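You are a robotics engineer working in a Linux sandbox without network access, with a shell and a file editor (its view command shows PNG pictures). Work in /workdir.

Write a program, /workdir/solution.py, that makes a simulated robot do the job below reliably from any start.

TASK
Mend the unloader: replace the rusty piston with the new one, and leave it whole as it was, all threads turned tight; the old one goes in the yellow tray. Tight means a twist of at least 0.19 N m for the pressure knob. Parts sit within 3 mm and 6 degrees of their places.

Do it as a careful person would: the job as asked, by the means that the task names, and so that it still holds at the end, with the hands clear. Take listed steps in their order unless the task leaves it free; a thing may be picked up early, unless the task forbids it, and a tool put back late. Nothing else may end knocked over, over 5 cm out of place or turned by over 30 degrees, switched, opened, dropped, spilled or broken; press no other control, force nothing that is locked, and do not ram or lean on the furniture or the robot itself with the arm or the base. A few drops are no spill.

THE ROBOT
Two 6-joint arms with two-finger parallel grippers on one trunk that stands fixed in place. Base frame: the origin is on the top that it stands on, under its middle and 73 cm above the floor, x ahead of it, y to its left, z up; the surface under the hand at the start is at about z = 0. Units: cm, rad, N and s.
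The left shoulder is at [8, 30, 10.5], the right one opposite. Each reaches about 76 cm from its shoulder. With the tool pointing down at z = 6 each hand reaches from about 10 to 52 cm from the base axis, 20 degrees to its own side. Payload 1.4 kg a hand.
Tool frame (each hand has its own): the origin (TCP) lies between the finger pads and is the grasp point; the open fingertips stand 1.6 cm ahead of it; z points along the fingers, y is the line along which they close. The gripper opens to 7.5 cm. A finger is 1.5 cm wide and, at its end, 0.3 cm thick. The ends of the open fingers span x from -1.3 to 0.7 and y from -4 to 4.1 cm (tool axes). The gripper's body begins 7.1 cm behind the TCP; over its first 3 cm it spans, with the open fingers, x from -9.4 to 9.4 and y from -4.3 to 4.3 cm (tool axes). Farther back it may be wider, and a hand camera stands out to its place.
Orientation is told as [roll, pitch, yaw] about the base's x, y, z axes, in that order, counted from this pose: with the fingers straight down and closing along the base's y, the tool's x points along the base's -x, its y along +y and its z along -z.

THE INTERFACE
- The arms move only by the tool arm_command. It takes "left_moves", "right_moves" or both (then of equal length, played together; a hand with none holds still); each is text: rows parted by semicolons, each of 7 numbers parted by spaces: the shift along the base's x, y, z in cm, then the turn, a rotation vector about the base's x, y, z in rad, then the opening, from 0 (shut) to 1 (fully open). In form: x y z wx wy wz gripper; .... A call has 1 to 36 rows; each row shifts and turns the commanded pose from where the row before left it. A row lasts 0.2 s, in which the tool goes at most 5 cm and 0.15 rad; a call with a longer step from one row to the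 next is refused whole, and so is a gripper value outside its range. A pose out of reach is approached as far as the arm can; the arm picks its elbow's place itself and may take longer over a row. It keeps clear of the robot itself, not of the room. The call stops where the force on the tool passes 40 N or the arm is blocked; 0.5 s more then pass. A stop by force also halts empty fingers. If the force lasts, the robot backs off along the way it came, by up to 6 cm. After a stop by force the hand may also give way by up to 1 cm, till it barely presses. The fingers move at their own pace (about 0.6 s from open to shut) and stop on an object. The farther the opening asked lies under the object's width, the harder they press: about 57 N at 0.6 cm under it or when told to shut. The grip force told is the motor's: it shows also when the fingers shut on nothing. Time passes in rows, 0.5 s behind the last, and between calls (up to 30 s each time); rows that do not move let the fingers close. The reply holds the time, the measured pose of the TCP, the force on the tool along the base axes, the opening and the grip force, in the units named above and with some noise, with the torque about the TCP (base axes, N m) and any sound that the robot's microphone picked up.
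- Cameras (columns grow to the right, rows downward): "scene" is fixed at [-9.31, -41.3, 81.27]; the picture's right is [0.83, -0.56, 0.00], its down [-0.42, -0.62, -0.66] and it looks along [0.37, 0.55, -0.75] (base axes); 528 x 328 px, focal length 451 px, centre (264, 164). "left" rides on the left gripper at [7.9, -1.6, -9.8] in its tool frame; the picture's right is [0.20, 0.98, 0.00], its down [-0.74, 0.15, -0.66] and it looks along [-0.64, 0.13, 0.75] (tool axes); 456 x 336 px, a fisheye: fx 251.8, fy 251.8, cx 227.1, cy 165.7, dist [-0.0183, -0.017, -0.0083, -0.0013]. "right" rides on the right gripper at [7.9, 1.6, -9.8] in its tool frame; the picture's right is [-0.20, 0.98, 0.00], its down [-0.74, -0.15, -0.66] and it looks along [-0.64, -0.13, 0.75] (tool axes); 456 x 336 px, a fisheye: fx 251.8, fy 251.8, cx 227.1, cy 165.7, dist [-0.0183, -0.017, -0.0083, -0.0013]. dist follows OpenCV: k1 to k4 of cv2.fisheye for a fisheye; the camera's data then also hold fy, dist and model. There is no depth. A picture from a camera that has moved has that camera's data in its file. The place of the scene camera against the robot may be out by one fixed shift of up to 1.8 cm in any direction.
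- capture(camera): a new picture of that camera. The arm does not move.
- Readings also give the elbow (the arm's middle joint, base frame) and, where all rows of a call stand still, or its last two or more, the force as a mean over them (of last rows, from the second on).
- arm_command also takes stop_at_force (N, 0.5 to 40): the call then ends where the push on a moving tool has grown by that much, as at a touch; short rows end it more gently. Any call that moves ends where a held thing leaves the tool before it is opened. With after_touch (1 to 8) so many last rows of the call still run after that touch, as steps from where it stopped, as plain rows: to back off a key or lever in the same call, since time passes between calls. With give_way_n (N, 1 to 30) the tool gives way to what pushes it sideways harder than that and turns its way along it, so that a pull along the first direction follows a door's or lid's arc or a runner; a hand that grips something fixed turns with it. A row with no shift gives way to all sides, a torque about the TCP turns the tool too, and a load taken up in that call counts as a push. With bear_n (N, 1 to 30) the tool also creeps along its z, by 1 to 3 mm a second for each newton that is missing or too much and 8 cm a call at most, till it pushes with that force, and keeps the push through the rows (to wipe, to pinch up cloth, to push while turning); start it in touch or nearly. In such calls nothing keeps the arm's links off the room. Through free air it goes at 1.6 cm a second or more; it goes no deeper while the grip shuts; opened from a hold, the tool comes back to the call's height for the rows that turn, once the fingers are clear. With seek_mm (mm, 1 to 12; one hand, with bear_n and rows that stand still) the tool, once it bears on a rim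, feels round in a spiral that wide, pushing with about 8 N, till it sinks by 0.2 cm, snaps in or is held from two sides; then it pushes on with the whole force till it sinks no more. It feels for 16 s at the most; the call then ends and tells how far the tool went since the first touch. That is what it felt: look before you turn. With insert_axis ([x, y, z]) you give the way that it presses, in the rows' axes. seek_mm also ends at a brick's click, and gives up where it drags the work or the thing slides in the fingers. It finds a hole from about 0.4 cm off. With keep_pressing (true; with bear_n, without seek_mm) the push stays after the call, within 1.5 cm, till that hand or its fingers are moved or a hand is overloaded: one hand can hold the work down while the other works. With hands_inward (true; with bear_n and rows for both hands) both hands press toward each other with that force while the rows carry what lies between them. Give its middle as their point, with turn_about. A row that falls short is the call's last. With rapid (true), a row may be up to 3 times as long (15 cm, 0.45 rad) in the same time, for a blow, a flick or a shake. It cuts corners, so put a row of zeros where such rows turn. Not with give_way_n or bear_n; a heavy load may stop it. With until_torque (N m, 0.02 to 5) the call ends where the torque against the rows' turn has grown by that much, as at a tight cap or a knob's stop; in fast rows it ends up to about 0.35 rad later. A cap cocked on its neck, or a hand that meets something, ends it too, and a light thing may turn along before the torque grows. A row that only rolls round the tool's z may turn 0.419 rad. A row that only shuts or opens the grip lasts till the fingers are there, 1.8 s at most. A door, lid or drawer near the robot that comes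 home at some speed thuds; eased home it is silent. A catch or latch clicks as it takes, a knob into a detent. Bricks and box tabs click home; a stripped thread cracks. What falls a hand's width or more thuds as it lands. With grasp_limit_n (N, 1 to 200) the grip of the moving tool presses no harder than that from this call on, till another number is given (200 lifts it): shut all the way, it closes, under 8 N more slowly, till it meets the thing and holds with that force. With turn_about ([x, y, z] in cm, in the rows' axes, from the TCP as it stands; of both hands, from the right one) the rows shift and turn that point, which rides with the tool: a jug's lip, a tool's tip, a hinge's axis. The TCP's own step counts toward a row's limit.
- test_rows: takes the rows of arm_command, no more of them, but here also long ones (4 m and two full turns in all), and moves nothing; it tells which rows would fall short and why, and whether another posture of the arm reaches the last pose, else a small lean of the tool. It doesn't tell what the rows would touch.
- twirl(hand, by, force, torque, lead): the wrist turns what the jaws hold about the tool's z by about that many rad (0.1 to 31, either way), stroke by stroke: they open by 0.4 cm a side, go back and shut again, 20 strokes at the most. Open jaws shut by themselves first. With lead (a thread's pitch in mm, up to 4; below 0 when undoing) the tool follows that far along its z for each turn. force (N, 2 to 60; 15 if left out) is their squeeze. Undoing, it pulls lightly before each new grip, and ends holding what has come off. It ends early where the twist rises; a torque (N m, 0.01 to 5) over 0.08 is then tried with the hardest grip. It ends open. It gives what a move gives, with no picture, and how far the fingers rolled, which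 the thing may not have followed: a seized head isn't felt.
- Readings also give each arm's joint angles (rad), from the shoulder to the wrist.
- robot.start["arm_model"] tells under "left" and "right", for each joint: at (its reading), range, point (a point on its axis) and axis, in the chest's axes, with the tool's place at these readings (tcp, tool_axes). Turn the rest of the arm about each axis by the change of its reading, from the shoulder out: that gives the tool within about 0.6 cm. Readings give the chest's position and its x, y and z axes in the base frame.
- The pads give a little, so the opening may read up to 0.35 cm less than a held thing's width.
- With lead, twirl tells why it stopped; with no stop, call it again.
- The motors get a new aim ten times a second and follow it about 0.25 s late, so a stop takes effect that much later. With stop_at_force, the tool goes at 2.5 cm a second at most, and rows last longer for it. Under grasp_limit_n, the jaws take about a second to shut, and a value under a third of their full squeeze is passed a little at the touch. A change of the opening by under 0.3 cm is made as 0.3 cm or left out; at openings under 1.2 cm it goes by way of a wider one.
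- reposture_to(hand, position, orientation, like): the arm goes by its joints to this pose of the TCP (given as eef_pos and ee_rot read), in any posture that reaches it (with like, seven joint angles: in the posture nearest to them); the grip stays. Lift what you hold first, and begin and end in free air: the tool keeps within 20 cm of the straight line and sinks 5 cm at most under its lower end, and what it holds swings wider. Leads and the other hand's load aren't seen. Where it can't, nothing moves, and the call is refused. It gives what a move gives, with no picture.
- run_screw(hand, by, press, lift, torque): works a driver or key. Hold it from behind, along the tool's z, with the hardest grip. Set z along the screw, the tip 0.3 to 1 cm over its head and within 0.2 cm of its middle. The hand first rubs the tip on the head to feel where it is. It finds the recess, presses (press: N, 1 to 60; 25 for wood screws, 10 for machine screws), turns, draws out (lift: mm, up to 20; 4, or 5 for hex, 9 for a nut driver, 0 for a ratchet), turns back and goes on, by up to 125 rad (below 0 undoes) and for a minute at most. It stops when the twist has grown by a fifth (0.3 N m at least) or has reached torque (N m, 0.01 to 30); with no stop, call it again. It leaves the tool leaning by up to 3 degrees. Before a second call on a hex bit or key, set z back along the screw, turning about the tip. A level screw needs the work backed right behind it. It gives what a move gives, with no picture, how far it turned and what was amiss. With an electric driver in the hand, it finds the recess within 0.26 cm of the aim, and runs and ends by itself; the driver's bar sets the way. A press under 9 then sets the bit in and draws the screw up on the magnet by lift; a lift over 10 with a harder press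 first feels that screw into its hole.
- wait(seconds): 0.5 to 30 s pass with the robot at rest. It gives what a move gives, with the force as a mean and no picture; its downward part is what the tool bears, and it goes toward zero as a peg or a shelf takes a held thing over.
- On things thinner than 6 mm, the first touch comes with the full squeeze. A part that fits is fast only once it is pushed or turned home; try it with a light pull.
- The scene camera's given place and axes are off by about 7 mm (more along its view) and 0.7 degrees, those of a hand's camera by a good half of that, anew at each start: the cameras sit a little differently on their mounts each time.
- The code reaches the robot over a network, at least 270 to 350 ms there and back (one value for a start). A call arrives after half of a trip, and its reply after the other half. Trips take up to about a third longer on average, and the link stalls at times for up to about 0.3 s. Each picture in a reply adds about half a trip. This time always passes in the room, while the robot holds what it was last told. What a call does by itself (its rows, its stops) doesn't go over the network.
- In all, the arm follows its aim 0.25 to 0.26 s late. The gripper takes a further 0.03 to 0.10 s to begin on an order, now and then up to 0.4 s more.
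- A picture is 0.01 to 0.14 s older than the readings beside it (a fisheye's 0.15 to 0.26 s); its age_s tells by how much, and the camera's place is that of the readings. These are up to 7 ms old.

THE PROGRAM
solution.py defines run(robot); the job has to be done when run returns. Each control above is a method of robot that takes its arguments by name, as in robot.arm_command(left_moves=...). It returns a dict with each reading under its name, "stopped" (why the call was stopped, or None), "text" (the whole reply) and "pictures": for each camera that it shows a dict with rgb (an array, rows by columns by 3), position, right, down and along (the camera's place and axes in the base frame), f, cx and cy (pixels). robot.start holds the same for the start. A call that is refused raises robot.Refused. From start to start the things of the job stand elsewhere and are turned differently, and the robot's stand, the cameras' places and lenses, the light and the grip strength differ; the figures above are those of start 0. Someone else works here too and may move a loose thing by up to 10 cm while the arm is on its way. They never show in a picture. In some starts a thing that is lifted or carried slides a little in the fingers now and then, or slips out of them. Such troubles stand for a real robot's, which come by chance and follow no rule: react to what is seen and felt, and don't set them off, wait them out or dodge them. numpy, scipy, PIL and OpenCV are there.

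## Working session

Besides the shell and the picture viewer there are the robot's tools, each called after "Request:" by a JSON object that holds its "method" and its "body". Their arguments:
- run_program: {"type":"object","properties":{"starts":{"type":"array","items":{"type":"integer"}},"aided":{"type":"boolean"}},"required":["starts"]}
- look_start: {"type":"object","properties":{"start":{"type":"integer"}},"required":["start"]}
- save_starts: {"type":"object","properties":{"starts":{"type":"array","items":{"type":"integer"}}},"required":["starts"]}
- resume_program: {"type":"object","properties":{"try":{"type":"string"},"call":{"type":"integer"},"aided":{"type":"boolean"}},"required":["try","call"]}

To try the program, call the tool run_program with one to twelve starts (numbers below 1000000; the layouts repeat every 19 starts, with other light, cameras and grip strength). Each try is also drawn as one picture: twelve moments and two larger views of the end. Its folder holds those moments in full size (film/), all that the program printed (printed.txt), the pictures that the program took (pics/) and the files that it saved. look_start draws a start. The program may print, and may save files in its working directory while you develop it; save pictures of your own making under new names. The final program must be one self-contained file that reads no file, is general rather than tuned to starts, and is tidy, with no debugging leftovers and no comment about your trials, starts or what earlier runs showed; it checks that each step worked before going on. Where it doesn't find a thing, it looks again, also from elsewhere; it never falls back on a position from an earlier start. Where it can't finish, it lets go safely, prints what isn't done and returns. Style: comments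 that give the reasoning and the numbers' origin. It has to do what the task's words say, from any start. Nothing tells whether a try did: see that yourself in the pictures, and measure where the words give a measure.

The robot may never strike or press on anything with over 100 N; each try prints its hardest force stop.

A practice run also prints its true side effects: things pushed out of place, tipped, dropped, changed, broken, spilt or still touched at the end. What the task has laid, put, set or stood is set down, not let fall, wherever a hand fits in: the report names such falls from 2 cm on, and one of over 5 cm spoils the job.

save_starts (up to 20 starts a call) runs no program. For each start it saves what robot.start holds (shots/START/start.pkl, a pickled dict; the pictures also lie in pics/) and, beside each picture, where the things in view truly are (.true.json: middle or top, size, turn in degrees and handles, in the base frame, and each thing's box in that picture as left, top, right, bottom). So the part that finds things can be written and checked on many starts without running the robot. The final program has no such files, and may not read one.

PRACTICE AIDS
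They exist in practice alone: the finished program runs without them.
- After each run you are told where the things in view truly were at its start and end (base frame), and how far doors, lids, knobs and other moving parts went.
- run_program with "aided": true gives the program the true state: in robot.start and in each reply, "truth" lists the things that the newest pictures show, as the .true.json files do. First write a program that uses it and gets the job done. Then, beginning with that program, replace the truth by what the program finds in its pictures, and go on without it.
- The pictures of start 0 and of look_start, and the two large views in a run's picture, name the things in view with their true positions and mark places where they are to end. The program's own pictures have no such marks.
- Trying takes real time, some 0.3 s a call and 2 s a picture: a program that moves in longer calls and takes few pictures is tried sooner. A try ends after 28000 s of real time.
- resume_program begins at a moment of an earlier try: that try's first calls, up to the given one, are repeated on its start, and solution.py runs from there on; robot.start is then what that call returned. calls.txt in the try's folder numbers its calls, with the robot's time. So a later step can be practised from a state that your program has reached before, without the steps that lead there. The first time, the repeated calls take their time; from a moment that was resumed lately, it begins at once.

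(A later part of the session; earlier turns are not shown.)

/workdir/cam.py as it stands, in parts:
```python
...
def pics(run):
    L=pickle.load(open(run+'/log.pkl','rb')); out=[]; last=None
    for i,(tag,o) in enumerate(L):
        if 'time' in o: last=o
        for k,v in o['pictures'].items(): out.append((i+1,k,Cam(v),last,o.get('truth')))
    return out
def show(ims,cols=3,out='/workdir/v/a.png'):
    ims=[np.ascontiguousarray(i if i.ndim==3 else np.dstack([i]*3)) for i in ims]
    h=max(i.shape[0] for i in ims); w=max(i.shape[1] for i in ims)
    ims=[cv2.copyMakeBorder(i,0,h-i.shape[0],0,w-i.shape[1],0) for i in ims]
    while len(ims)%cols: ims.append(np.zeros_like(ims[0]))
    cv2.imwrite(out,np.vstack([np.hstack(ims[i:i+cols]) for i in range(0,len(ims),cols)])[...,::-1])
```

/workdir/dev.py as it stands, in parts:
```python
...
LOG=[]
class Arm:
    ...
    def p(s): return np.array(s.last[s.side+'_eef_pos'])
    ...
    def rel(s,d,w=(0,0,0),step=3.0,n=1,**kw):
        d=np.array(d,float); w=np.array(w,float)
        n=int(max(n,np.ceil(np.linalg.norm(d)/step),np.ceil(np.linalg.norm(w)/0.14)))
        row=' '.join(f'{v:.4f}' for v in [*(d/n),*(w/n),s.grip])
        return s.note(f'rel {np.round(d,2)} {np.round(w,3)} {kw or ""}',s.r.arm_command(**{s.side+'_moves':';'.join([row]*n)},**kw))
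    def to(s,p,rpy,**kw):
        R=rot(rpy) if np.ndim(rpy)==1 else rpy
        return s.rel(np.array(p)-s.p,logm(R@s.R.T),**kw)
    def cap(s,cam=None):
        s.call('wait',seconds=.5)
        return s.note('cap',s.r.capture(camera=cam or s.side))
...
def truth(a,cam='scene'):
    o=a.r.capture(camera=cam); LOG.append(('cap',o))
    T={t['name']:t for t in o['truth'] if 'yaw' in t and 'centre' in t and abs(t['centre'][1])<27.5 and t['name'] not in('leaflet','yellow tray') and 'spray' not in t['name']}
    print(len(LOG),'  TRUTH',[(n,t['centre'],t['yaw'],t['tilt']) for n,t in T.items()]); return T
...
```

```bash
cd /workdir && cat fit.py && cat t5.py && cat t6.py && cat solution.py
```

```text
from cam import *
from scipy.ndimage import map_coordinates
def chans(rgb):
    f=cv2.GaussianBlur(rgb.astype(np.float32),(0,0),.6); r,g,b=f[...,0],f[...,1],f[...,2]
    return {'lum':(r+g+b)/3,'red':r-(g+b)/2}
def circle(c,r,n):
    a=np.arange(n)*2*np.pi/n; u=np.stack([np.cos(a),np.sin(a),0*a],1)
    return np.array(c)+r*u,u
def hid_cyl(o,P,r,z0,z1):
    t=np.linspace(0.01,1,60)[:,None,None]; X=P+(o-P)*t*(min(1,(z1+.1)/max(o[2],1e-3)*1.2))
    return ((np.hypot(X[...,0],X[...,1])<r)&(X[...,2]>z0)&(X[...,2]<z1)).any(0)
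def hid_box(o,P,lo,hi):
    d=o-P; d=np.where(abs(d)<1e-9,1e-9,d); a=(np.array(lo)-P)/d; b=(np.array(hi)-P)/d
    t0=np.minimum(a,b).max(1); t1=np.maximum(a,b).min(1); return (t1>t0)&(t1>0)
G0=dict(hx=3.215,hy=5.617,pz=.3,bx=2.2,by=4.5,br=.576,bz=.515,rr=1.107,rz=10.35)
def valve_pts(o,G,vis=None):
    "points, outward direction, channel, sign; valve frame"
    P=[];U=[];K=[]
    for ax,h,l in((0,'hx','hy'),(1,'hy','hx')):
        for sg in(-1,1):
            n=30 if ax==0 else 18
            p=np.zeros((n,3)); p[:,ax]=sg*G[h]; p[:,1-ax]=np.linspace(-1,1,n)*(G[l]-.3)
            p[:,2]=G['pz'] if o[ax]*sg<G0[h] else 0.
            u=np.zeros((n,3)); u[:,ax]=sg; P.append(p);U.append(u);K+=[0]*n
    for sx in(-1,1):
        for sy in(-1,1):
            p,u=circle([sx*G['bx'],sy*G['by'],G['bz']],G['br'],12); P.append(p);U.append(u);K+=[1]*12
    p,u=circle([0,0,G['rz']],G['rr'],36); P.append(p);U.append(u);K+=[2]*36
    P=np.vstack(P);U=np.vstack(U);K=np.array(K)
    return P,U,K
def valve_vis(o,P,K):
    h=hid_cyl(o,P,2.45,4.2,10.5)|hid_box(o,P,[-1.9,-2.5,.6],[1.9,2.5,3.7])|hid_box(o,P,[-1.3,-4.8,.7],[1.3,4.8,3.2])
    return ~h|(K==2)
def normals(c,P,U):
    uv=c.proj(P); T=np.cross([0,0,1],U); t=c.proj(P+.01*T)-uv; t/=np.linalg.norm(t,axis=1)[:,None]
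    n=np.stack([t[:,1],-t[:,0]],1); n*=np.sign(((c.proj(P+.01*U)-uv)*n).sum(1))[:,None]
    return uv,n
def search(img,uv,n,reach):
    s=np.arange(-reach-1,reach+1.01,.5); t=np.stack([-n[:,1],n[:,0]],1)
    pr=0
    for k in(-1,0,1):
        X=uv[:,None]+s[None,:,None]*n[:,None]+k*t[:,None]
        pr=pr+cv2.remap(img,X[...,0].astype(np.float32),X[...,1].astype(np.float32),cv2.INTER_CUBIC,borderMode=cv2.BORDER_REPLICATE)/3
    g=pr[:,2:]-pr[:,:-2]; s=s[1:-1]
    i=np.argmax(g[:,1:-1]*np.exp(-.5*(s[1:-1]/reach)**2),1)+1; j=np.arange(len(uv))
    a,b,c=g[j,i-1],g[j,i],g[j,i+1]
    d=s[i]+.5*np.clip(.5*(a-c)/np.minimum(a-2*b+c,-1e-6),-1,1)
    return d,b
def finger_mask(side,opening):
    m=np.zeros((336,456),np.uint8)
    pts=np.array([[165,112],[180,112],[160,290],[240,290],[292,290],[294,136],[312,136],[400,260],[456,336],[0,336],[60,220]])
    if side=='right': pts[:,0]=455-pts[:,0]
    cv2.fillPoly(m,[pts],1); m=cv2.dilate(m,np.ones((25,25),np.uint8))
    Y,X=np.mgrid[:336,:456]; m[np.hypot(X-227,Y-166)>225]=1; m[:3]=1
    return m
def fit_valve(c,v,side,G=G0,coarse=True):
    "c: Cam; v: valve xy. returns corrected cam (world) and measurements"
    ch=chans(c.rgb); V=np.array([v[0],v[1],0]); c=c.moved(c.p-V,c.R); mask=finger_mask(side,7.5); c0=c
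    imgs=[ch['lum'],-ch['lum'],-ch['red']]
    if coarse:
        red=(ch['red']>.35*ch['lum']+15)&(c.rgb[...,1]<.55*c.rgb[...,0])
        n,lab,st,cen=cv2.connectedComponentsWithStats(red.astype(np.uint8)); uv=c.proj([0,0,10.4])
        ok=[i for i in range(1,n) if st[i,4]>200 and np.linalg.norm(cen[i]-uv)<45]
        if not ok: return None
        i=min(ok,key=lambda i:np.linalg.norm(cen[i]-uv)); top=c.hit(cen[i],10.4); c=c.moved(c.p-top+[0,0,10.4],c.R)
        P,U,K=valve_pts(c.p,G); m=valve_vis(c.p,P,K)&(K<2); P,U,K=P[m],U[m],K[m]
        L=np.log(cv2.GaussianBlur(ch['lum'],(0,0),1.2)+10); best=None; T=np.array([0,0,10.4])
        for yaw in np.arange(-.14,.141,.02):
          for wx in np.arange(-.1,.101,.0125):
            E=np.array([expm(np.array([wx,wy,yaw])) for wy in np.arange(-.1,.101,.0125)])
            Q=np.einsum('kij,nj->kni',E,P-T)+T; a=c.proj(Q+.15*U).astype(np.float32); b=c.proj(Q-.15*U).astype(np.float32)
            d=(cv2.remap(L,a[...,0],a[...,1],1,borderMode=1)-cv2.remap(L,b[...,0],b[...,1],1,borderMode=1))*np.where(K==0,1,-1)
            sc=np.clip(d,-.3,.3).mean(1); k=sc.argmax()
            if best is None or sc[k]>best[0]: best=(sc[k],E[k])
        E=best[1].T; c=c.moved(E@(c.p-T)+T,E@c.R)
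    for reach in(5,4,3,2,2):
        P,U,K=valve_pts(c.p,G); uv,n=normals(c,P,U); ij=np.clip(np.round(uv).astype(int),0,[455,335])
        m=valve_vis(c.p,P,K)&((mask[ij[:,1],ij[:,0]]==0)|((K==2)&(ij[:,1]>3)))
        d=np.zeros(len(P)); g=d.copy()
        for k in range(3): d[K==k],g[K==k]=search(imgs[k],uv[K==k],n[K==k],reach)
        m&=g>2; tgt=uv+d[:,None]*n; w0=np.minimum(g/8,1)*np.where(K==1,.5,1)
        if m.sum()<60: return None
        for it in range(4):
            def res(x):
                E=expm(x[3:]); return ((c.moved(c.p+x[:3],E@c.R).proj(P[m])-tgt[m])*n[m]).sum(1)
            r=res(np.zeros(6)); J=np.stack([(res(e*1e-4)-r)/1e-4 for e in np.eye(6)],1)
            w=w0[m]/(1+(r/(.25*reach))**2)
            H=J.T@(J*w[:,None])+np.diag([.01]*3+[1]*3); x=-np.linalg.solve(H,J.T@(w*r)); c=c.moved(c.p+x[:3],expm(x[3:])@c.R)
    return dict(cam=c,c0=c0,m=m,tgt=tgt,n=n,w=w0,K=K,r=r,H=H,V=V)
def draw(f,sc=2):
    im=cv2.resize(f['cam'].rgb,None,fx=sc,fy=sc,interpolation=cv2.INTER_CUBIC); P,U,K=valve_pts(f['cam'].p,G0)
    for u in f['cam'].proj(P[f['m']]): cv2.circle(im,tuple(np.round((u+.5)*sc-.5).astype(int)),1,(0,255,0),-1)
    return im
from fit import *
from scipy.optimize import least_squares
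np.set_printoptions(suppress=True,linewidth=200,precision=2)
D=pickle.load(open('fing.pkl','rb'))
NOM={'left':([7.86,-1.63,-9.81],[[0.2029,0.9792,0.0],[-0.7384,0.1531,-0.6567],[-0.6431,0.1333,0.7541]]),'right':([7.86,1.63,-9.81],[[-0.2029,0.9792,0.0],[-0.7384,-0.1531,-0.6567],[-0.6431,-0.1333,0.7541]])}
M0=np.array([[.6,2.6,-4.9],[.6,1.6,-3],[.6,.85,-1.3],[.6,.6,0],[.6,.25,1.55],[.55,0.02,1.6],[-.5,0,1.55],[-1.3,0,0],[-2.,0,-1.5],[-2.7,0,-3]])
NS=[8,8,6,7,2,4,7,7,7]
seg=np.concatenate([[i]*n for i,n in enumerate(NS)]); tt=np.concatenate([(np.arange(n)+.5)/n for n in NS])
def pts(M,op):
    P=M[seg]*(1-tt[:,None])+M[seg+1]*tt[:,None]+[0,op/2,0]; T=M[seg+1]-M[seg]
    return np.vstack([P,P*[1,-1,1]]),np.vstack([T,T*[1,-1,1]]),np.r_[np.ones(len(P)),-np.ones(len(P))]
def cam(d,x):
    p,R=NOM[d[1]]; R=Rot.from_matrix(np.array(R).T).as_matrix(); return d[2].moved(p+x[:3],expm(x[3:])@R)
def uvn(c,M,op):
    P,T,S=pts(M,op); uv=c.proj(P); t=c.proj(P+.01*T)-uv; t/=np.linalg.norm(t,axis=1)[:,None]
    return uv,np.stack([-t[:,1],t[:,0]],1)*S[:,None]
ids=sorted({d[0] for d in D}); X={i:np.zeros(6) for i in ids}; M=M0.copy()
L=[chans(d[2].rgb)['lum'] for d in D]
for d,l in zip(D[:38],L):
    best=(-9,0); ll=np.log(cv2.GaussianBlur(l,(0,0),1)+8)
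    for dx in np.arange(-.9,.91,.1):
      for dy in np.arange(-.7,.71,.07):
        for dz in(-.5,0,.5):
            x=np.r_[np.array([.74,0,.66])*dx+np.array([-.64,0,.75])*dz+[0,dy,0],0,0,0]; uv,n=uvn(cam(d,x),M,d[3]); a=(uv+2.5*n).astype(np.float32)[None]; b=(uv-2.5*n).astype(np.float32)[None]
            s=np.clip(cv2.remap(ll,a[...,0],a[...,1],1)-cv2.remap(ll,b[...,0],b[...,1],1),-.5,.5).mean()
            if s>best[0]: best=(s,x)
    X[d[0]]=best[1]
for reach in(5,4,3,2,2,2):
    meas=[]
    for d,l in zip(D,L):
        uv,n=uvn(cam(d,X[d[0]]),M,d[3]); o,g=search(l,uv,n,reach); w=np.clip((g-2)/8,0,1)
        if d[3]<1: w*=np.tile(seg<4,2)
        meas.append((uv+o[:,None]*n,n,w))
    for it in range(3):
        nM=M.size; N=nM+6*len(ids); H=np.zeros((N,N)); b=np.zeros(N); rs=[]
        for d,(tg,n,w) in zip(D,meas):
            k=nM+6*ids.index(d[0]); idx=np.r_[np.arange(nM),k+np.arange(6)]; x0=np.r_[M.ravel(),X[d[0]]]
            f=lambda x:((cam(d,x[nM:]).proj(pts(x[:nM].reshape(-1,3),d[3])[0])-tg)*n).sum(1)
            r=f(x0); J=np.stack([(f(x0+e*1e-4)-r)/1e-4 for e in np.eye(len(x0))],1); ww=w/(1+(r/(.3*reach))**2)/.6**2
            H[np.ix_(idx,idx)]+=J.T@(J*ww[:,None]); b[idx]+=J.T@(ww*r); rs.append(np.median(abs(r[w>.5])))
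        pw=np.r_[np.tile([1/.3**2,1/.3**2,1/.02**2],len(M)),np.tile([1/.25**2]*3+[1/.005**2]*3,len(ids))]
        cur=np.r_[(M-M0).ravel(),np.concatenate([X[i] for i in ids])]
        s=-np.linalg.solve(H+np.diag(pw),b+pw*cur); M+=s[:nM].reshape(-1,3)
        for j,i in enumerate(ids): X[i]=X[i]+s[nM+6*j:nM+6*j+6]
    print(reach,np.median(rs),np.max(rs))
print(M); A=np.array([X[i] for i in ids]); print(A.mean(0),A.std(0)*[1,1,1,57,57,57])
for i in['0left','1left','1right','3left','3right','10left','10right','5left']: print(i,X[i]*[1,1,1,57,57,57])
pickle.dump((M,X),open('fingM.pkl','wb'))
ims=[]
for d in [D[0],D[3],D[11],D[40],D[41],D[53]]:
    im=cv2.resize(d[2].rgb,None,fx=2,fy=2,interpolation=cv2.INTER_CUBIC)
    for u in uvn(cam(d,X[d[0]]),M,d[3])[0]: cv2.circle(im,tuple(np.round((u+.5)*2-.5).astype(int)),1,(0,255,0),-1)
    ims.append(im[200:500,130:780])
show(ims,3)
from fit import *
from scipy.optimize import least_squares
np.set_printoptions(suppress=True,linewidth=200,precision=2)
F=pickle.load(open('fits.pkl','rb')); st=pickle.load(open('shots/0/start.pkl','rb')); M,X=pickle.load(open('fingM.pkl','rb'))
NOM={'left':([7.86,-1.63,-9.81],[[0.2029,0.9792,0.0],[-0.7384,0.1531,-0.6567],[-0.6431,0.1333,0.7541]]),'right':([7.86,1.63,-9.81],[[-0.2029,0.9792,0.0],[-0.7384,-0.1531,-0.6567],[-0.6431,-0.1333,0.7541]])}
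groups={}
for f in F:
    if np.mean(abs(f['r'])<.6)>.85 and '012' in f['run'] and 'start5' not in f['run']: groups.setdefault((f['run'],f['side']),[]).append(f)
for name,pri in [('dq',[.1]*6+[1e-4]*3+[1e-5]*3+[1e-4]*3+[1e-6]*3+[1e-5]),('dq+base',[.1]*6+[1]*3+[1e-5]*3+[1e-4]*3+[1e-6]*3+[1e-5]),('dq+base+rot',[.1]*6+[1]*3+[.01]*3+[1e-4]*3+[1e-6]*3+[1e-5]),('dq+base+rot+tool',[.1]*6+[1]*3+[.01]*3+[.5]*3+[1e-6]*3+[1e-5]),('dq+base+rot+grav',[.1]*6+[1]*3+[.01]*3+[1e-4]*3+[.002]*3+[1e-5]),('dq+base+rot+scale',[.1]*6+[1]*3+[.01]*3+[1e-4]*3+[1e-6]*3+[.02])]:
  print(name)
  for (run,side),fs in groups.items():
    k=Kin(st,side); mx=X[run.split('start')[1]+side]; np_,nR=NOM[side]; nR=Rot.from_matrix(np.array(nR).T).as_matrix()
    pre=[]
    for f in fs:
        c=f['c0']; R=c.R@nR.T; p=c.p+f['V']-R@np_; q=k.ik(p,R,np.array(f['last'][side+'_joint angles'])[k.use]); P=k.fk(q,True)[3]
        g=np.array([np.hypot(*(P[3]-P[1])[:2]),np.hypot(*(P[3]-P[2])[:2]),0])
        pre.append((q,g))
    gm=np.mean([g for _,g in pre],0)
    def errs(x):
        out=[];tc=[]
        for f,(q,g) in zip(fs,pre):
            dq=x[:6].copy(); dq[1:4]+=x[15:18]*(g-gm)
            p,R=k.fk(q+dq); R=R@expm(x[9:12]); p=p+x[6:9]+R@x[12:15]
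            cp=p+R@(np_+mx[:3])-f['V']; cR=R@expm(mx[3:])@nR
            e=np.r_[f['cam'].p*(1+x[18])-cp,logm(f['cam'].R@cR.T)]; out.append(e); tc.append(e[:3]+np.cross(e[3:],p-f['V']-cp))
        return np.array(out),np.array(tc)
    Ws=[np.linalg.cholesky(np.linalg.inv(np.linalg.inv(f['H'])*.5**2+np.diag([.05]*3+[.003]*3)**2)).T for f in fs]
    pri=np.array(pri)
    s=least_squares(lambda u:np.r_[np.concatenate([W@e for W,e in zip(Ws,errs(u*pri)[0])]),u],np.zeros(19),loss='soft_l1'); x=s.x*pri
    e,et=errs(x)
    print('  ',run[4:],side[0],'dq',np.degrees(x[:6]).round(1),'base',x[6:9],'rot',np.degrees(x[9:12]).round(1),x[12:15] if 'tool' in name else '',np.degrees(x[15:17]) if 'grav' in name else '',x[18].round(3),'rms',np.sqrt((et**2).mean(0)),np.degrees(np.sqrt((e[:,3:]**2).mean(0))))
import sys; sys.path.insert(0,'/workdir')
from dev import *
@quiet
def run(robot):
    a=Arm(robot,'left',0)
    def where(n): 
        o=robot.capture(camera='left'); LOG.append(('cap',o)); t=[t for t in o['truth'] if t['name']==n][0]; return t['centre'],t['tilt']
    for dx,dy in [(0,0),(.15,0),(.3,0),(.45,0),(-.2,0),(-.4,0),(0,.2),(0,.4),(0,-.3)]:
        for k in range(2): a.to([29.35+dx,2.03+dy,10.4],[0,0,0])
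        s=f'RES {dx} {dy} before {a.p} {where("rusty piston")}'
        a.rel([0,0,-1.5],n=5); s+=f' after {a.p} {where("rusty piston")}'
        a.rel([0,0,-1.],n=3); s+=f' {a.p} {where("rusty piston")}'
        a.rel([0,0,2.5],n=3); print(s)
```

View /workdir/start0/pics/000_scene.png

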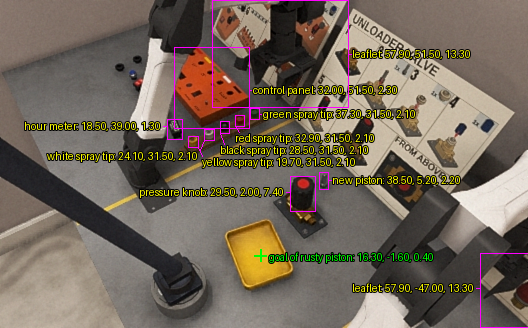

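```bash
cd /workdir && ls runs && ls runs/011_start0 && tail -30 runs/011_start0/out.txt | cut -c1-260; cat shots/0/pics/000_scene.true.json | head -c 3000
```

```text
002_start1
003_start0
004_start0
005_start0
006_start0
007_start0
008_start0
009_start0
010_start0
011_start0
012_start1
012_start10
012_start3
012_start5
013_start0
calls.txt
film
film.png
log.pkl
out.txt
pics
printed.txt
solution.py
8   TRUTH [('new piston', [38.5, 5.2, 2.2], -63.0, 0), ('piston guide', [29.6, 1.9, 7.8], -90.0, 0), ('blue spring', [20.0, 11.0, 1.6], -90.0, 0), ('pressure knob', [27.6, 15.3, 3.0], -59.0, 0), ('rusty piston', [29.5, 2.0, 5.2], -90.0, 1)]
9 rel [0. 0. 1.] [0. 0. 0.]  t 248.2 [29.41, 2.07, 10.42] [0.003, 0.006, 0.004] F [-0.6, 0.7, -1.6] T [-0.02, -0.01, 0.02] op 2.88 27.3  
10   TRUTH [('new piston', [38.5, 5.2, 2.2], -63.0, 0), ('piston guide', [29.5, 2.0, 8.5], -90.0, 0), ('blue spring', [20.0, 11.0, 1.6], -90.0, 0), ('pressure knob', [27.6, 15.3, 3.0], -59.0, 0), ('rusty piston', [29.5, 2.0, 5.2], -90.0, 0)]
11 rel [0. 0. 1.] [0. 0. 0.]  t 249.9 [29.46, 2.05, 11.62] [0.0, 0.002, 0.004] F [1.9, -1.8, -0.2] T [-0.03, -0.01, 0.02] op 2.88 26.9  
12   TRUTH [('new piston', [38.5, 5.2, 2.2], -63.0, 0), ('piston guide', [29.5, 2.0, 9.7], -90.0, 0), ('blue spring', [20.0, 11.0, 1.6], -90.0, 0), ('pressure knob', [27.6, 15.3, 3.0], -59.0, 0), ('rusty piston', [29.5, 2.0, 5.2], -90.0, 0)]
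13 rel [ 7.54 10.95 -0.62] [ 0.    -0.002 -0.004]  t 252.1 [36.96, 12.93, 11.32] [0.004, -0.002, 0.006] F [-3.6, 1.6, -2.5] T [0.02, -0.02, 0.05] op 2.88 27.2  
14 wait{'seconds': 0.5} t 253.4 [36.96, 12.89, 11.33] [0.004, -0.004, 0.006] F [-1.9, 0.8, -1.3] T [0.03, -0.02, 0.01] op 2.88 27.2  
15 cap [('new piston', [38.5, 5.2, 2.2], -63.0, 0), ('piston guide', [37.0, 12.8, 9.6], -90.0, 1), ('blue spring', [20.0, 11.0, 1.6], -90.0, 0), ('pressure knob', [27.6, 15.3, 3.0], -59.0, 0), ('rusty piston', [29.5, 2.0, 5.2], -90.0, 0)]
16 rel [ 0.04  0.11 -7.33] [-0.004  0.004 -0.006]  t 255.3 [37.07, 13.01, 4.05] [-0.004, -0.005, -0.002] F [3.5, -1.1, 1.1] T [0.02, 0.04, 0.01] op 2.88 27.3  
17 rel [-0.07 -0.01 -1.25] [0.004 0.005 0.002]  t 256.7 [37.03, 13.07, 2.8] [-0.004, -0.003, -0.002] F [-0.3, 0.3, 2.0] T [-0.03, -0.01, 0.02] op 2.88 26.6  
18   TRUTH [('new piston', [38.5, 5.2, 2.2], -63.0, 0), ('piston guide', [37.1, 13.0, 1.1], -90.0, 1), ('blue spring', [20.0, 11.0, 1.6], -90.0, 0), ('pressure knob', [27.6, 15.3, 3.0], -59.0, 0), ('rusty piston', [29.5, 2.0, 5.2], -90.0, 0)]
19 rel [0. 0. 0.] [0. 0. 0.]  t 258.4 [36.97, 13.09, 2.66] [0.0, 0.007, -0.005] F [-1.2, 0.6, -0.3] T [0.03, 0.03, 0.0] op 4.48 0.0  
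20 rel [ 0.03 -0.09  5.34] [-0.    -0.007  0.005]  t 259.6 [37.0, 13.04, 7.6] [-0.002, 0.007, -0.003] F [3.3, -2.1, 0.5] T [0.05, 0.01, -0.03] op 4.48 0.1  
21   TRUTH [('new piston', [38.5, 5.2, 2.2], -63.0, 0), ('piston guide', [37.1, 13.0, 1.1], -90.0, 0), ('blue spring', [20.0, 11.0, 1.6], -90.0, 0), ('pressure knob', [27.6, 15.3, 3.0], -59.0, 0), ('rusty piston', [29.5, 2.0, 5.2], -90.0, 0)]
22 rel [ 0.   -0.04  3.4 ] [ 0.002 -0.007  0.003]  t 261.3 [36.94, 13.1, 10.95] [0.005, 0.003, 0.005] F [-1.3, 1.1, -3.2] T [0.05, -0.05, 0.03] op 4.48 0.2  
23 rel [ -7.59 -11.1    0.05] [-0.005 -0.003 -0.005]  t 263.1 [29.33, 1.81, 11.46] [-0.009, -0.009, -0.002] F [-0.4, 1.4, -0.7] T [-0.02, 0.03, -0.07] op 4.48 0.0  
24 wait{'seconds': 0.5} t 264.4 [29.34, 1.84, 11.47] [-0.009, -0.009, -0.002] F [-0.3, 0.9, -0.2] T [-0.02, -0.04, 0.0] op 4.48 0.0  
25 cap [('new piston', [38.5, 5.2, 2.2], -63.0, 0), ('piston guide', [37.1, 13.0, 1.1], -90.0, 0), ('blue spring', [20.0, 11.0, 1.6], -90.0, 0), ('pressure knob', [27.6, 15.3, 3.0], -59.0, 0), ('rusty piston', [29.5, 2.0, 5.2], -90.0, 0), ('yellow tray', [16.3
26 rel [ 0.01  0.16 -3.87] [0.009 0.009 0.002]  t 266.0 [29.36, 1.86, 7.65] [0.002, -0.002, 0.0] F [0.5, -1.1, 0.2] T [0.0, 0.01, -0.01] op 4.48 0.1  
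27 wait{'seconds': 0.5} t 267.3 [29.37, 1.89, 7.66] [0.002, -0.002, 0.0] F [0.1, 0.2, 0.2] T [-0.02, 0.02, -0.01] op 4.48 0.1  
28 cap [('new piston', [38.5, 5.2, 2.2], -63.0, 0), ('piston guide', [37.1, 13.0, 1.1], -90.0, 0), ('blue spring', [20.0, 11.0, 1.6], -90.0, 0), ('pressure knob', [27.6, 15.3, 3.0], -59.0, 0), ('rusty piston', [29.5, 2.0, 5.2], -90.0, 0), ('yellow tray', [16.3
29 rel [0. 0. 0.] [0. 0. 0.] {'grasp_limit_n': 30} t 270.2 [29.42, 1.96, 7.45] [0.003, 0.002, 0.0] F [1.4, 0.1, 0.9] T [0.01, 0.05, 0.01] op 1.09 27.7  
30   TRUTH [('new piston', [38.5, 5.2, 2.2], -63.0, 0), ('piston guide', [37.1, 13.0, 1.1], -90.0, 0), ('blue spring', [20.0, 11.0, 1.6], -90.0, 0), ('pressure knob', [27.6, 15.3, 3.0], -59.0, 0), ('rusty piston', [29.5, 2.0, 5.2], -90.0, 0)]
31 rel [0.  0.  1.5] [0. 0. 0.]  t 271.8 [29.34, 1.94, 8.67] [0.007, 0.003, -0.002] F [0.1, 0.5, -1.0] T [-0.01, 0.02, -0.03] op 1.09 27.5  
32   TRUTH [('new piston', [38.5, 5.2, 2.2], -63.0, 0), ('piston guide', [37.1, 13.0, 1.1], -90.0, 0), ('blue spring', [20.0, 11.0, 1.6], -90.0, 0), ('pressure knob', [27.6, 15.3, 3.0], -59.0, 0), ('rusty piston', [29.5, 2.0, 6.4], -90.0, 0)]
33 rel [0.  0.  1.5] [0. 0. 0.]  t 273.5 [29.3, 1.96, 10.13] [0.009, 0.005, -0.002] F [-0.4, -0.7, -1.1] T [-0.08, 0.0, -0.02] op 1.09 27.3  
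34   TRUTH [('new piston', [38.5, 5.2, 2.2], -63.0, 0), ('piston guide', [37.1, 13.0, 1.1], -90.0, 0), ('blue spring', [20.0, 11.0, 1.6], -90.0, 0), ('pressure knob', [27.6, 15.3, 3.0], -59.0, 0), ('rusty piston', [29.5, 2.0, 7.9], -90.0, 0)]
35 rel [0.  0.  1.5] [0. 0. 0.]  t 275.1 [29.4, 1.94, 11.75] [0.004, 0.002, -0.001] F [-0.5, 1.0, -1.0] T [-0.02, 0.0, -0.03] op 1.09 27.2  
36   TRUTH [('new piston', [38.5, 5.2, 2.2], -63.0, 0), ('piston guide', [37.1, 13.0, 1.1], -90.0, 0), ('blue spring', [20.0, 11.0, 1.6], -90.0, 0), ('pressure knob', [27.6, 15.3, 3.0], -59.0, 0), ('rusty piston', [29.6, 1.9, 9.5], -90.0, 0)]
{'new piston': {'name': 'new piston', 'centre': [38.5, 5.2, 2.2], 'size': [1.8, 1.8, 4.4], 'yaw': -63.0, 'tilt': 0, 'foot_top_z': [0.0, 4.4]}, 'piston guide': {'name': 'piston guide', 'centre': [37.1, 13.0, 1.1], 'size': [3.0, 3.0, 2.1], 'yaw': -90.0, 'tilt': 
{"time_s": 0.0, "things": [{"name": "new piston", "centre": [38.5, 5.2, 2.2], "size": [1.8, 1.8, 4.4], "yaw": -63.0, "tilt": 0, "foot_top_z": [0.0, 4.4], "box": [319, 172, 328, 189]}, {"name": "pressure knob", "centre": [29.5, 2.0, 7.4], "size": [4.5, 4.5, 6.0], "yaw": -90.0, "tilt": 0, "foot_top_z": [4.4, 10.4], "box": [290, 176, 315, 211]}, {"name": "scrap", "top": [16.3, -1.6, 0.4], "size": [9.4, 12.4], "yaw": 167.0}, {"name": "green spray tip", "centre": [37.3, 31.5, 2.1], "size": [2.2, 2.2, 3.3], "yaw": -90.0, "tilt": 0, "foot_top_z": [0.4, 3.7], "box": [250, 108, 259, 119]}, {"name": "red spray tip", "centre": [32.9, 31.5, 2.1], "size": [2.2, 2.2, 3.3], "yaw": -90.0, "tilt": 0, "foot_top_z": [0.4, 3.7], "box": [235, 115, 244, 126]}, {"name": "nozzle cone", "centre": [30.5, -28.0, 3.4], "size": [4.2, 4.2, 6.7], "yaw": -90.0, "tilt": 0, "foot_top_z": [0.0, 6.7]}, {"name": "rotor", "centre": [33.5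, -36.0, 1.9], "size": [1.6, 1.6, 3.7], "yaw": -90.0, "tilt": 0, "foot_top_z": [0.0, 3.7]}, {"name": "black spray tip", "centre": [28.5, 31.5, 2.1], "size": [2.2, 2.2, 3.3], "yaw": -90.0, "tilt": 0, "foot_top_z": [0.4, 3.7], "box": [220, 121, 229, 133]}, {"name": "white spray tip", "centre": [24.1, 31.5, 2.1], "size": [2.2, 2.2, 3.3], "yaw": -90.0, "tilt": 0, "foot_top_z": [0.4, 3.7], "box": [204, 129, 214, 140]}, {"name": "gauze filter", "centre": [24.5, -36.0, 1.3], "size": [1.4, 1.4, 2.5], "yaw": -90.0, "tilt": 0, "foot_top_z": [0.0, 2.5]}, {"name": "yellow spray tip", "centre": [19.7, 31.5, 2.1], "size": [2.2, 2.2, 3.3], "yaw": -90.0, "tilt": 0, "foot_top_z": [0.4, 3.7], "box": [188, 136, 198, 147]}, {"name": "nozzle inlet body", "centre": [30.5, -47.0, 2.2], "size": [4.2, 4.2, 3.5], "yaw": -90.0, "tilt": 0, "foot_top_z": [0.4, 3.9]}, {"name": "control panel", "centre": [32.0, 51.5, 2.3], "size": [29.0, 14.4, 4.6], "yaw": -90.0, "tilt": 0, "foot_top_z": [0.0, 4.6], "box": [174, 47, 249, 128]}, {"name": "leaflet", "centre": [57.9, -47.0, 13.3], "size": [42.0, 19.3, 26.5], "yaw": -90.0, "tilt": 0, "foot_top_z": [0.0, 26.5], "box": [480, 253, 528, 327]}, {"name": "hour meter", "centre": [18.5, 39.0, 1.3], "size": [4.6, 2.6, 2.5], "yaw": -102.0, "tilt": 0, "foot_top_z": [0.0, 2.5], "box": [167, 119, 182, 139]}, {"name": "leaflet", "centre": [57.9, 51.5, 13.3], "size": [42.0, 19.3, 26.5], "yaw": -90.0, "tilt": 0, "foot_top_z": [0.0, 26.5], "box": [212, 0, 348, 107]}]}
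```

```bash
cd /workdir && tail -3 runs/011_start0/calls.txt | cut -c1-200; cat runs/011_start0/solution.py; grep -n "leaflet\|knob" runs/011_start0/printed.txt | head; cat runs/008_start0/solution.py; cat runs/006_start0/solution.py
```

```text
185 273.8 s capture
186 275.1 s arm_command
187 275.4 s capture
import sys; sys.path.insert(0,'/workdir')
from dev import *
@quiet
def run(robot):
    a=Arm(robot,'left',.8)
    a.to([29.4,2,7.6],[0,0,0]);a.to([29.4,2,7.6],[0,0,0])
    a.grip=0; a.rel([0,0,0],grasp_limit_n=30); truth(a,'left')
    for k in range(4): a.rel([0,0,1],n=2); T=truth(a,'left')
    if T['piston guide']['centre'][2]<8: return
    a.to([37,13,11],[0,0,0]); a.cap(); a.to([37,13,4],[0,0,0]); a.to([37,13,2.8],[0,0,0],n=3); truth(a,'left')
    a.grip=.6; a.rel([0,0,0]); a.to([37,13,8],[0,0,0]); truth(a,'left');a.to([37,13,11],[0,0,0])
    a.to([29.35,2,11],[0,0,0]); a.cap(); a.to([29.35,2,7.6],[0,0,0]); a.cap()
    a.grip=0; a.rel([0,0,0],grasp_limit_n=30); truth(a,'left')
    for k in range(3): a.rel([0,0,1.5],n=2); T=truth(a,'left')
    print(T)
import sys; sys.path.insert(0,'/workdir')
from dev import *
@quiet
def run(robot):
    a=Arm(robot,'left',.8)
    z=7.4
    for k in range(6):
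        a.to([29.85,1.75,z],[0,0,-2.0])
        a.grip=0; a.rel([0,0,0],grasp_limit_n=200)
        a.rel([-.3,0,0.3],[0,0,3])
        a.rel([0,0,.7]); T=truth(a,'left')
        if T['pressure knob']['centre'][2]>8.4: break
        a.rel([0,0,-.7])
        a.grip=.8; a.rel([0,0,0]); a.rel([0,0,0],[0,0,-3.0])
    a.rel([0,0,2]); truth(a,'left'); a.rel([0,0,2]); truth(a,'left');a.rel([0,0,2]); truth(a,'left'); truth(a,'scene')
import sys; sys.path.insert(0,'/workdir')
from dev import *
@quiet
def run(robot):
    a=Arm(robot,'left')
    a.to([33,25,15],[0,-.1,0])
    a.to([29.5,2,13.6],[0,0,0]); a.to([29.5,2,13.6],[0,0,-2.0])
    z=7.0
    a.to([29.5,2,z],[0,0,-2.0])
    for k in range(6):
        a.to([29.5,2,z],[0,0,-2.0])
        a.grip=0; a.rel([0,0,0],grasp_limit_n=200)
        for j in range(4):
            a.rel([0,0,0.015],[0,0,.75])
        T=truth(a,'left')
        a.rel([0,0,.4]); T=truth(a,'left')
        if T['pressure knob']['centre'][2]>9: break
        a.rel([0,0,-.4])
        a.grip=.8; a.rel([0,0,0]); a.rel([0,0,0],[0,0,-3.0])
        z=7+T['pressure knob']['centre'][2]-7.4
```

```bash
cd /workdir && cat > solution.py <<'EOF'
import sys; sys.path.insert(0,'/workdir')
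from dev import *
@quiet
def run(robot):
    a=Arm(robot,'left',0)
    def where(n): 
        o=robot.capture(camera='left'); LOG.append(('cap',o)); t=[t for t in o['truth'] if t['name']==n]
        return (t[0]['centre'],t[0]['tilt']) if t else None
    a.to([17.5,-1.6,11.5],[0,0,0]); a.cap(); a.to([17.0,-1.6,6],[0,0,0]); a.to([17.0,-1.6,4.8],[0,0,0]); a.cap()
    a.grip=.5; a.rel([0,0,0]); a.to([17,-1.6,11],[0,0,0]); a.cap(); truth(a)
    a.to([22,5,12],[0,0,0]); a.to([34,8,11],[0,0,0]); a.cap()
    a.to([38.5,7.2,10],[0,0,-.6]); a.cap(); a.to([38.4,5.2,8],[0,0,-1.0]); a.cap(); a.to([38.4,5.2,4.4],[0,0,-1.0]); a.to([38.4,5.2,4.4],[0,0,-1.0]); a.cap()
    a.grip=0; a.rel([0,0,0],grasp_limit_n=30); a.cap(); a.to([38.4,5.2,12],[0,-.1,-1.]); truth(a,'left')
    a.to([38.4,5.2,16],[0,-.3,-.5]);a.to([29.35,2.03,12],[0,0,0]); truth(a,'left')
EOF
```

```text
(no output)
```

Request:
{"method": "resume_program", "body": {"try": "runs/011_start0", "call": 186, "aided": true}}

```text
start 0: the program ran to its end; ended at 313 s after 34 calls; force stops 0; side effects: ul piston is still touched; picture: runs/014_start0/film.png
truly, at the start (base frame, cm): new piston middle [38.5, 5.2, 2.2], turned -63.0 degrees; pressure knob middle [29.5, 2.0, 7.4], turned -90.0 degrees; scrap top [16.3, -1.6, 0.4], turned 167.0 degrees; green spray tip middle [37.3, 31.5, 2.1], turned -90.0 degrees; red spray tip middle [32.9, 31.5, 2.1], turned -90.0 degrees; nozzle cone middle [30.5, -28.0, 3.4], turned -90.0 degrees; rotor middle [33.5, -36.0, 1.9], turned -90.0 degrees; black spray tip middle [28.5, 31.5, 2.1], turned -90.0 degrees; white spray tip middle [24.1, 31.5, 2.1], turned -90.0 degrees; gauze filter middle [24.5, -36.0, 1.3], turned -90.0 degrees; yellow spray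 tip middle [19.7, 31.5, 2.1], turned -90.0 degrees; nozzle inlet body middle [30.5, -47.0, 2.2], turned -90.0 degrees; control panel middle [32.0, 51.5, 2.3], turned -90.0 degrees; leaflet middle [57.9, -47.0, 13.3], turned -90.0 degrees; hour meter middle [18.5, 39.0, 1.3], turned -102.0 degrees; leaflet middle [57.9, 51.5, 13.3], turned -90.0 degrees
truly, at the end (base frame, cm): new piston middle [30.1, 2.2, 10.4], turned -5.0 degrees; piston guide middle [37.1, 13.0, 1.1], turned -90.0 degrees; blue spring middle [20.0, 11.0, 1.6], turned -90.0 degrees; pressure knob middle [27.6, 15.3, 3.0], turned -59.0 degrees; rusty piston middle [17.1, -1.4, 2.6], turned -93.0 degrees; scrap top [16.3, -1.6, 0.4], turned 167.0 degrees; nozzle cone middle [30.5, -28.0, 3.4], turned -90.0 degrees; rotor middle [33.5, -36.0, 1.9], turned -90.0 degrees; yellow tray middle [16.3, -1.6, 1.1], turned 167.0 degrees; gauze filter middle [24.5, -36.0, 1.3], turned -90.0 degrees; nozzle inlet body middle [30.5, -47.0, 2.2], turned -90.0 degrees; leaflet middle [57.9, -47.0, 13.3], turned -90.0 degrees; leaflet middle [55.7, 5.2, 13.3], turned -90.0 degrees; black spray tip middle [28.5, 31.5, 2.1], turned -90.0 degrees; red spray tip middle [32.9, 31.5, 2.1], turned -90.0 degrees; white spray tip middle [24.1, 31.5, 2.1], turned -90.0 degrees
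```

```bash
cd /workdir && cut -c1-200 runs/014_start0/out.txt | grep -v "cap \[" | tail -32; python -c "
from cam import *
P=pics('runs/014_start0'); print([(p[0],p[1]) for p in P]); show([p[2].rgb for p in P if p[1]=='left'][:12],4)"
```

```text
3 cap
4 rel [-0.54 -0.05 -5.67] [-0.009 -0.007  0.002]  t 279.9 [16.94, -1.62, 6.16] [-0.007, -0.009, 0.005] F [1.5, -2.1, 0.7] T [0.06, -0.01, -0.03] op 1.09 27.6  
5 rel [ 0.06  0.02 -1.36] [ 0.007  0.009 -0.005]  t 280.9 [17.04, -1.58, 5.0] [-0.002, -0.004, 0.0] F [0.7, -1.3, 2.5] T [-0.02, -0.02, 0.01] op 1.09 27.6  
6 wait{'seconds': 0.5} t 282.2 [17.02, -1.58, 5.01] [-0.002, -0.004, 0.0] F [0.0, -0.7, 1.3] T [0.02, -0.02, 0.01] op 1.09 27.5  
7 cap
8 rel [0. 0. 0.] [0. 0. 0.]  t 283.8 [17.01, -1.56, 4.86] [0.002, 0.0, 0.0] F [-0.4, 0.5, -0.3] T [0.0, 0.0, -0.02] op 3.7 0.0  
9 rel [-0.01 -0.04  6.14] [-0.002  0.     0.   ]  t 285.2 [16.95, -1.46, 10.59] [0.005, 0.002, -0.004] F [-2.2, 4.4, -1.7] T [-0.01, -0.04, -0.02] op 3.7 0.1  
10 wait{'seconds': 0.5} t 286.5 [16.97, -1.49, 10.65] [0.003, 0.0, -0.004] F [0.2, 0.3, -0.2] T [0.02, -0.02, 0.01] op 3.7 0.1  
11 cap
12   TRUTH [('new piston', [38.5, 5.2, 2.2], -63.0, 0), ('blue spring', [20.0, 11.0, 1.6], -90.0, 0), ('pressure knob', [27.6, 15.3, 3.0], -59.0, 0), ('rusty piston', [17.1, -1.4, 2.6], -93.0, 0)]
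13 rel [5.03 6.49 1.35] [-0.003  0.     0.004]  t 288.8 [22.24, 4.94, 12.19] [0.001, -0.004, -0.002] F [0.2, -1.0, -1.2] T [0.0, -0.04, 0.02] op 3.7 0.1  
14 rel [11.76  3.06 -1.19] [-0.001  0.004  0.002]  t 290.6 [33.82, 7.97, 11.13] [0.0, -0.005, 0.007] F [-2.8, 1.3, -0.7] T [0.01, 0.0, 0.04] op 3.7 0.1  
15 wait{'seconds': 0.5} t 291.9 [33.84, 7.95, 11.14] [-0.001, -0.007, 0.007] F [-1.0, 0.8, -0.6] T [-0.04, -0.01, 0.02] op 3.7 0.1  
16 cap
17 rel [ 4.66 -0.75 -1.14] [ 0.003  0.007 -0.607]  t 294.2 [38.42, 7.29, 9.97] [-0.002, 0.009, -0.593] F [-6.1, 4.0, -2.5] T [-0.03, -0.02, 0.07] op 3.7 0.1  
18 wait{'seconds': 0.5} t 295.5 [38.38, 7.18, 10.0] [-0.002, 0.01, -0.601] F [-1.0, 0.3, -0.3] T [0.01, 0.0, 0.01] op 3.7 0.1  
19 cap
20 rel [ 0.02 -1.98 -2.  ] [-0.006 -0.008 -0.399]  t 297.3 [38.52, 5.25, 8.03] [-0.002, -0.005, -0.997] F [3.7, -2.6, 0.8] T [-0.03, 0.01, 0.06] op 3.7 0.0  
21 wait{'seconds': 0.5} t 298.6 [38.51, 5.27, 8.0] [-0.002, -0.003, -0.995] F [0.5, 0.3, 0.4] T [0.01, 0.04, 0.03] op 3.7 0.0  
22 cap
23 rel [-0.11 -0.07 -3.6 ] [ 0.004 -0.    -0.005]  t 300.3 [38.41, 5.11, 4.36] [0.003, 0.003, -1.005] F [3.0, -1.5, 1.5] T [0.03, 0.07, 0.0] op 3.7 0.1  
24 rel [-0.01  0.09  0.04] [-0.004  0.001  0.005]  t 301.3 [38.41, 5.1, 4.26] [-0.004, 0.0, -1.002] F [1.4, -1.3, 0.7] T [0.03, -0.01, -0.02] op 3.7 0.1  
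25 wait{'seconds': 0.5} t 302.6 [38.33, 5.18, 4.21] [-0.005, 0.003, -1.002] F [0.3, -1.3, 0.9] T [-0.01, -0.03, 0.0] op 3.7 0.0  
26 cap
27 rel [0. 0. 0.] [0. 0. 0.] {'grasp_limit_n': 30} t 305.2 [38.34, 5.2, 4.13] [-0.003, 0.003, -1.002] F [-0.3, 1.1, -0.7] T [-0.04, 0.03, 0.03] op 1.12 26.8  
28 wait{'seconds': 0.5} t 306.5 [38.34, 5.19, 4.13] [-0.003, 0.003, -1.002] F [-0.7, 1.2, 0.0] T [0.02, -0.01, 0.0] op 1.12 27.0  
29 cap
30 rel [0.06 0.01 7.87] [-0.085 -0.058  0.002]  t 308.3 [38.42, 5.19, 11.53] [-0.004, -0.091, -1.002] F [-3.4, 1.4, -2.5] T [-0.07, -0.03, 0.02] op 1.12 26.7  
31   TRUTH [('new piston', [38.3, 4.8, 9.7], -63.0, 5), ('piston guide', [37.1, 13.0, 1.1], -90.0, 0), ('blue spring', [20.0, 11.0, 1.6], -90.0, 0), ('pressure knob', [27.6, 15.3, 3.0], -59.0, 0), ('r
32 rel [-0.02  0.01  4.47] [-0.141 -0.157  0.501]  t 310.4 [38.36, 5.07, 16.32] [0.002, -0.304, -0.503] F [2.7, -2.0, 0.9] T [0.01, 0.04, -0.01] op 1.12 26.3  
33 rel [-9.01 -3.04 -4.32] [0.075 0.298 0.499]  t 312.2 [29.68, 2.18, 12.24] [0.005, -0.013, 0.005] F [1.2, -0.5, 0.5] T [0.03, -0.01, -0.04] op 1.12 27.2  
34   TRUTH [('new piston', [30.1, 2.2, 10.4], -5.0, 0), ('piston guide', [37.1, 13.0, 1.1], -90.0, 0), ('blue spring', [20.0, 11.0, 1.6], -90.0, 0), ('pressure knob', [27.6, 15.3, 3.0], -59.0, 0), ('r
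[(3, 'left'), (7, 'left'), (11, 'left'), (12, 'scene'), (16, 'left'), (19, 'left'), (22, 'left'), (26, 'left'), (29, 'left'), (31, 'left'), (34, 'left')]
```

View /workdir/v/a.png

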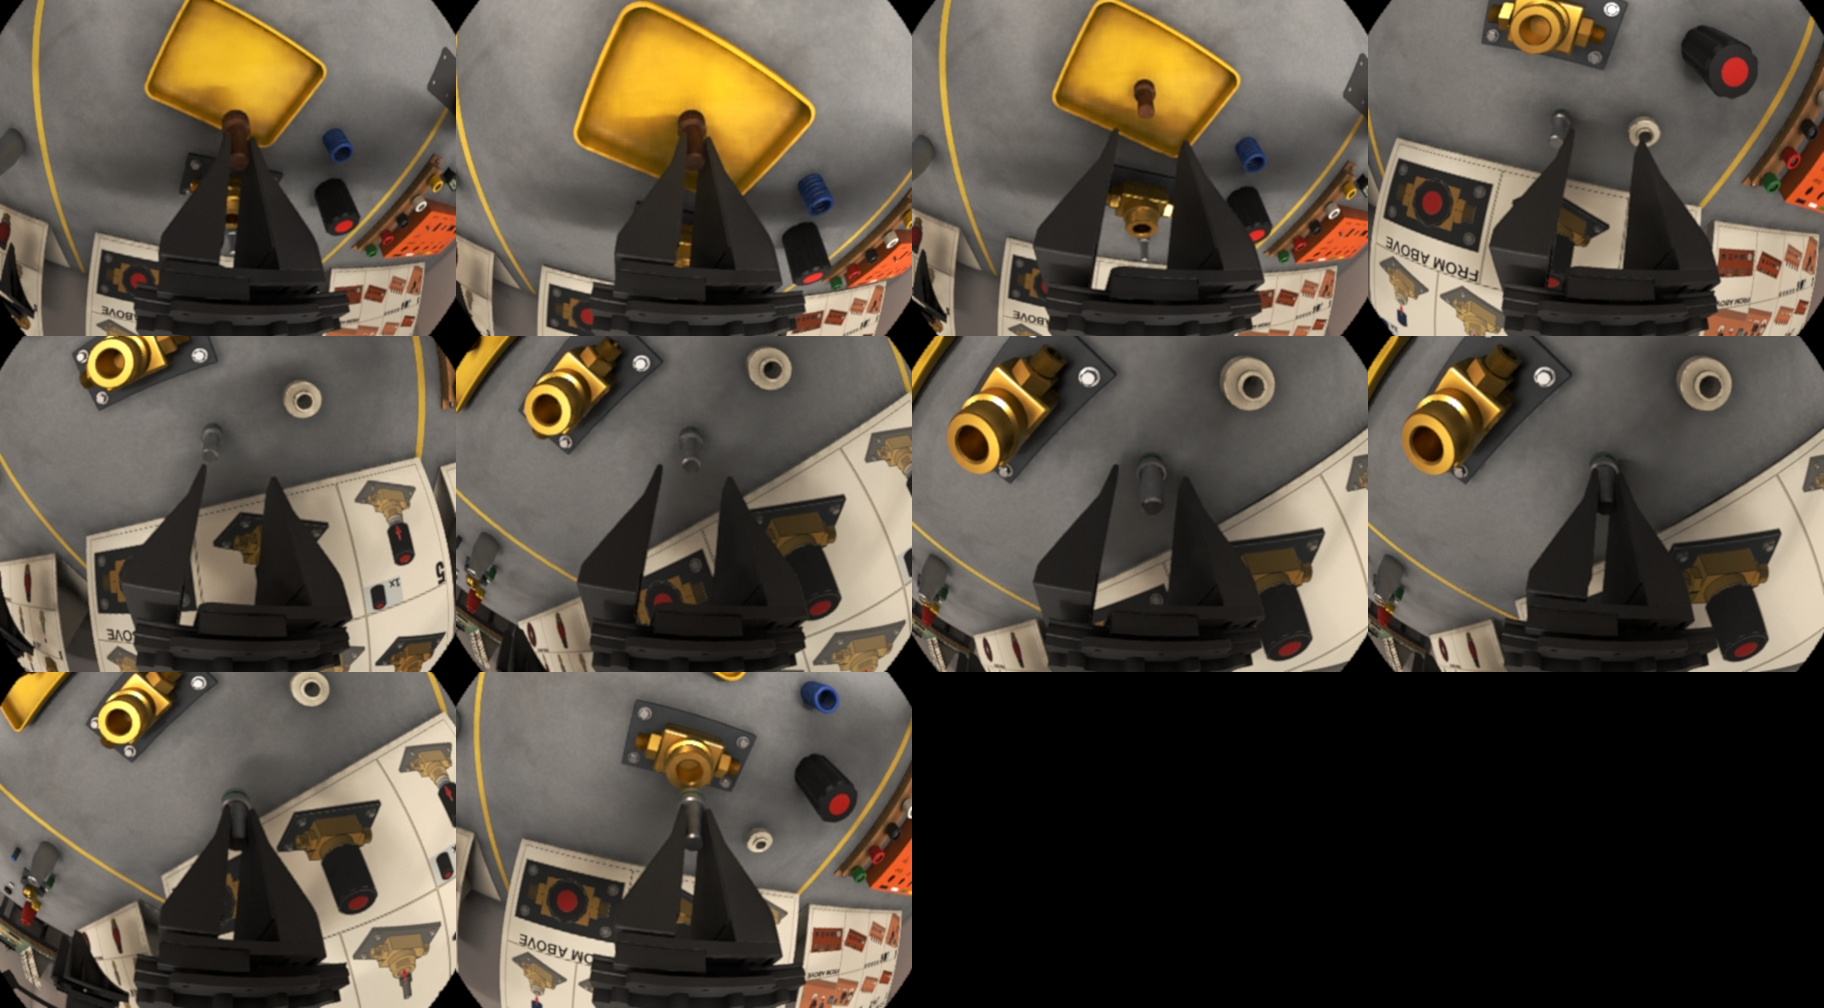

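```bash
cd /workdir && tail -2 runs/014_start0/calls.txt; cat > solution.py <<'EOF'
import sys; sys.path.insert(0,'/workdir')
from dev import *
@quiet
def run(robot):
    a=Arm(robot,'left',0)
    def where(n): 
        o=robot.capture(camera='left'); LOG.append(('cap',o)); t=[t for t in o['truth'] if t['name']==n]
        return (t[0]['centre'],t[0]['tilt']) if t else None
    V=np.array([29.5,2.])
    def over(n,z,d=(0,0)):
        for k in range(2):
            c=where(n)[0]; a.to([*(a.p[:2]+V+d-c[:2]),z],[0,0,0])
    over('new piston',11.5); over('new piston',10.2); print('RES',where('new piston'))
    a.rel([0,0,-3.1],n=8); print('RES',where('new piston'))
    a.grip=.6; a.rel([0,0,0]); a.rel([0,0,4],n=3); a.cap(); print('RES',where('new piston'))
    a.to([37,13,10],[0,0,0]); a.cap(); a.to([37,13,5],[0,0,0]); a.cap(); a.to([37,13,2.8],[0,0,0]); a.to([37,13,2.8],[0,0,0]); a.cap()
    a.grip=0; a.rel([0,0,0],grasp_limit_n=30); a.cap(); a.to([37,13,11],[0,0,0]); a.to([29.4,2,11.3],[0,0,0]); 
    for d in [(0,0),(.15,0),(.3,0),(.45,0),(-.2,0),(-.4,0),(0,.2),(0,.4),(0,-.3)]:
        over('piston guide',10.6,d)
        s=f'RES {d} before {a.p} {where("piston guide")}'
        a.rel([0,0,-1.7],n=5); s+=f' after {a.p} {where("piston guide")}'
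        a.rel([0,0,-1.6],n=5); s+=f' {a.p} {where("piston guide")} {where("new piston")}'
        a.rel([0,0,3.3],n=3); print(s)
    over('piston guide',10.6)
    a.rel([0,0,-3.3],n=8); a.grip=.6; a.rel([0,0,0]); a.rel([0,0,4],n=3); a.cap(); print('RES',where('piston guide'))
    a.to([20,11,11],[0,0,0]); a.cap(); a.to([19.9,11,6],[0,0,0]); a.cap(); a.to([19.9,11,2.8],[0,0,0]); a.to([19.9,11,2.8],[0,0,0]); a.cap()
    a.grip=0; a.rel([0,0,0],grasp_limit_n=15); a.cap(); a.to([20,11,12],[0,0,0]); a.to([29.4,2,12],[0,0,0]); 
    for d in [(0,0),(.15,0),(.3,0),(.45,0),(-.2,0),(-.4,0),(0,.2),(0,.4),(0,-.3)]:
        over('blue spring',11,d)
        s=f'RES {d} before {a.p} {where("blue spring")}'
        a.rel([0,0,-1.],n=4); s+=f' after {a.p} {where("blue spring")}'
        a.rel([0,0,-1.],n=4); s+=f' {a.p} {where("blue spring")} {where("piston guide")}'
        a.rel([0,0,2],n=3); print(s)
    over('blue spring',11)
EOF
```

```text
219 312.2 s arm_command
220 312.5 s capture
```

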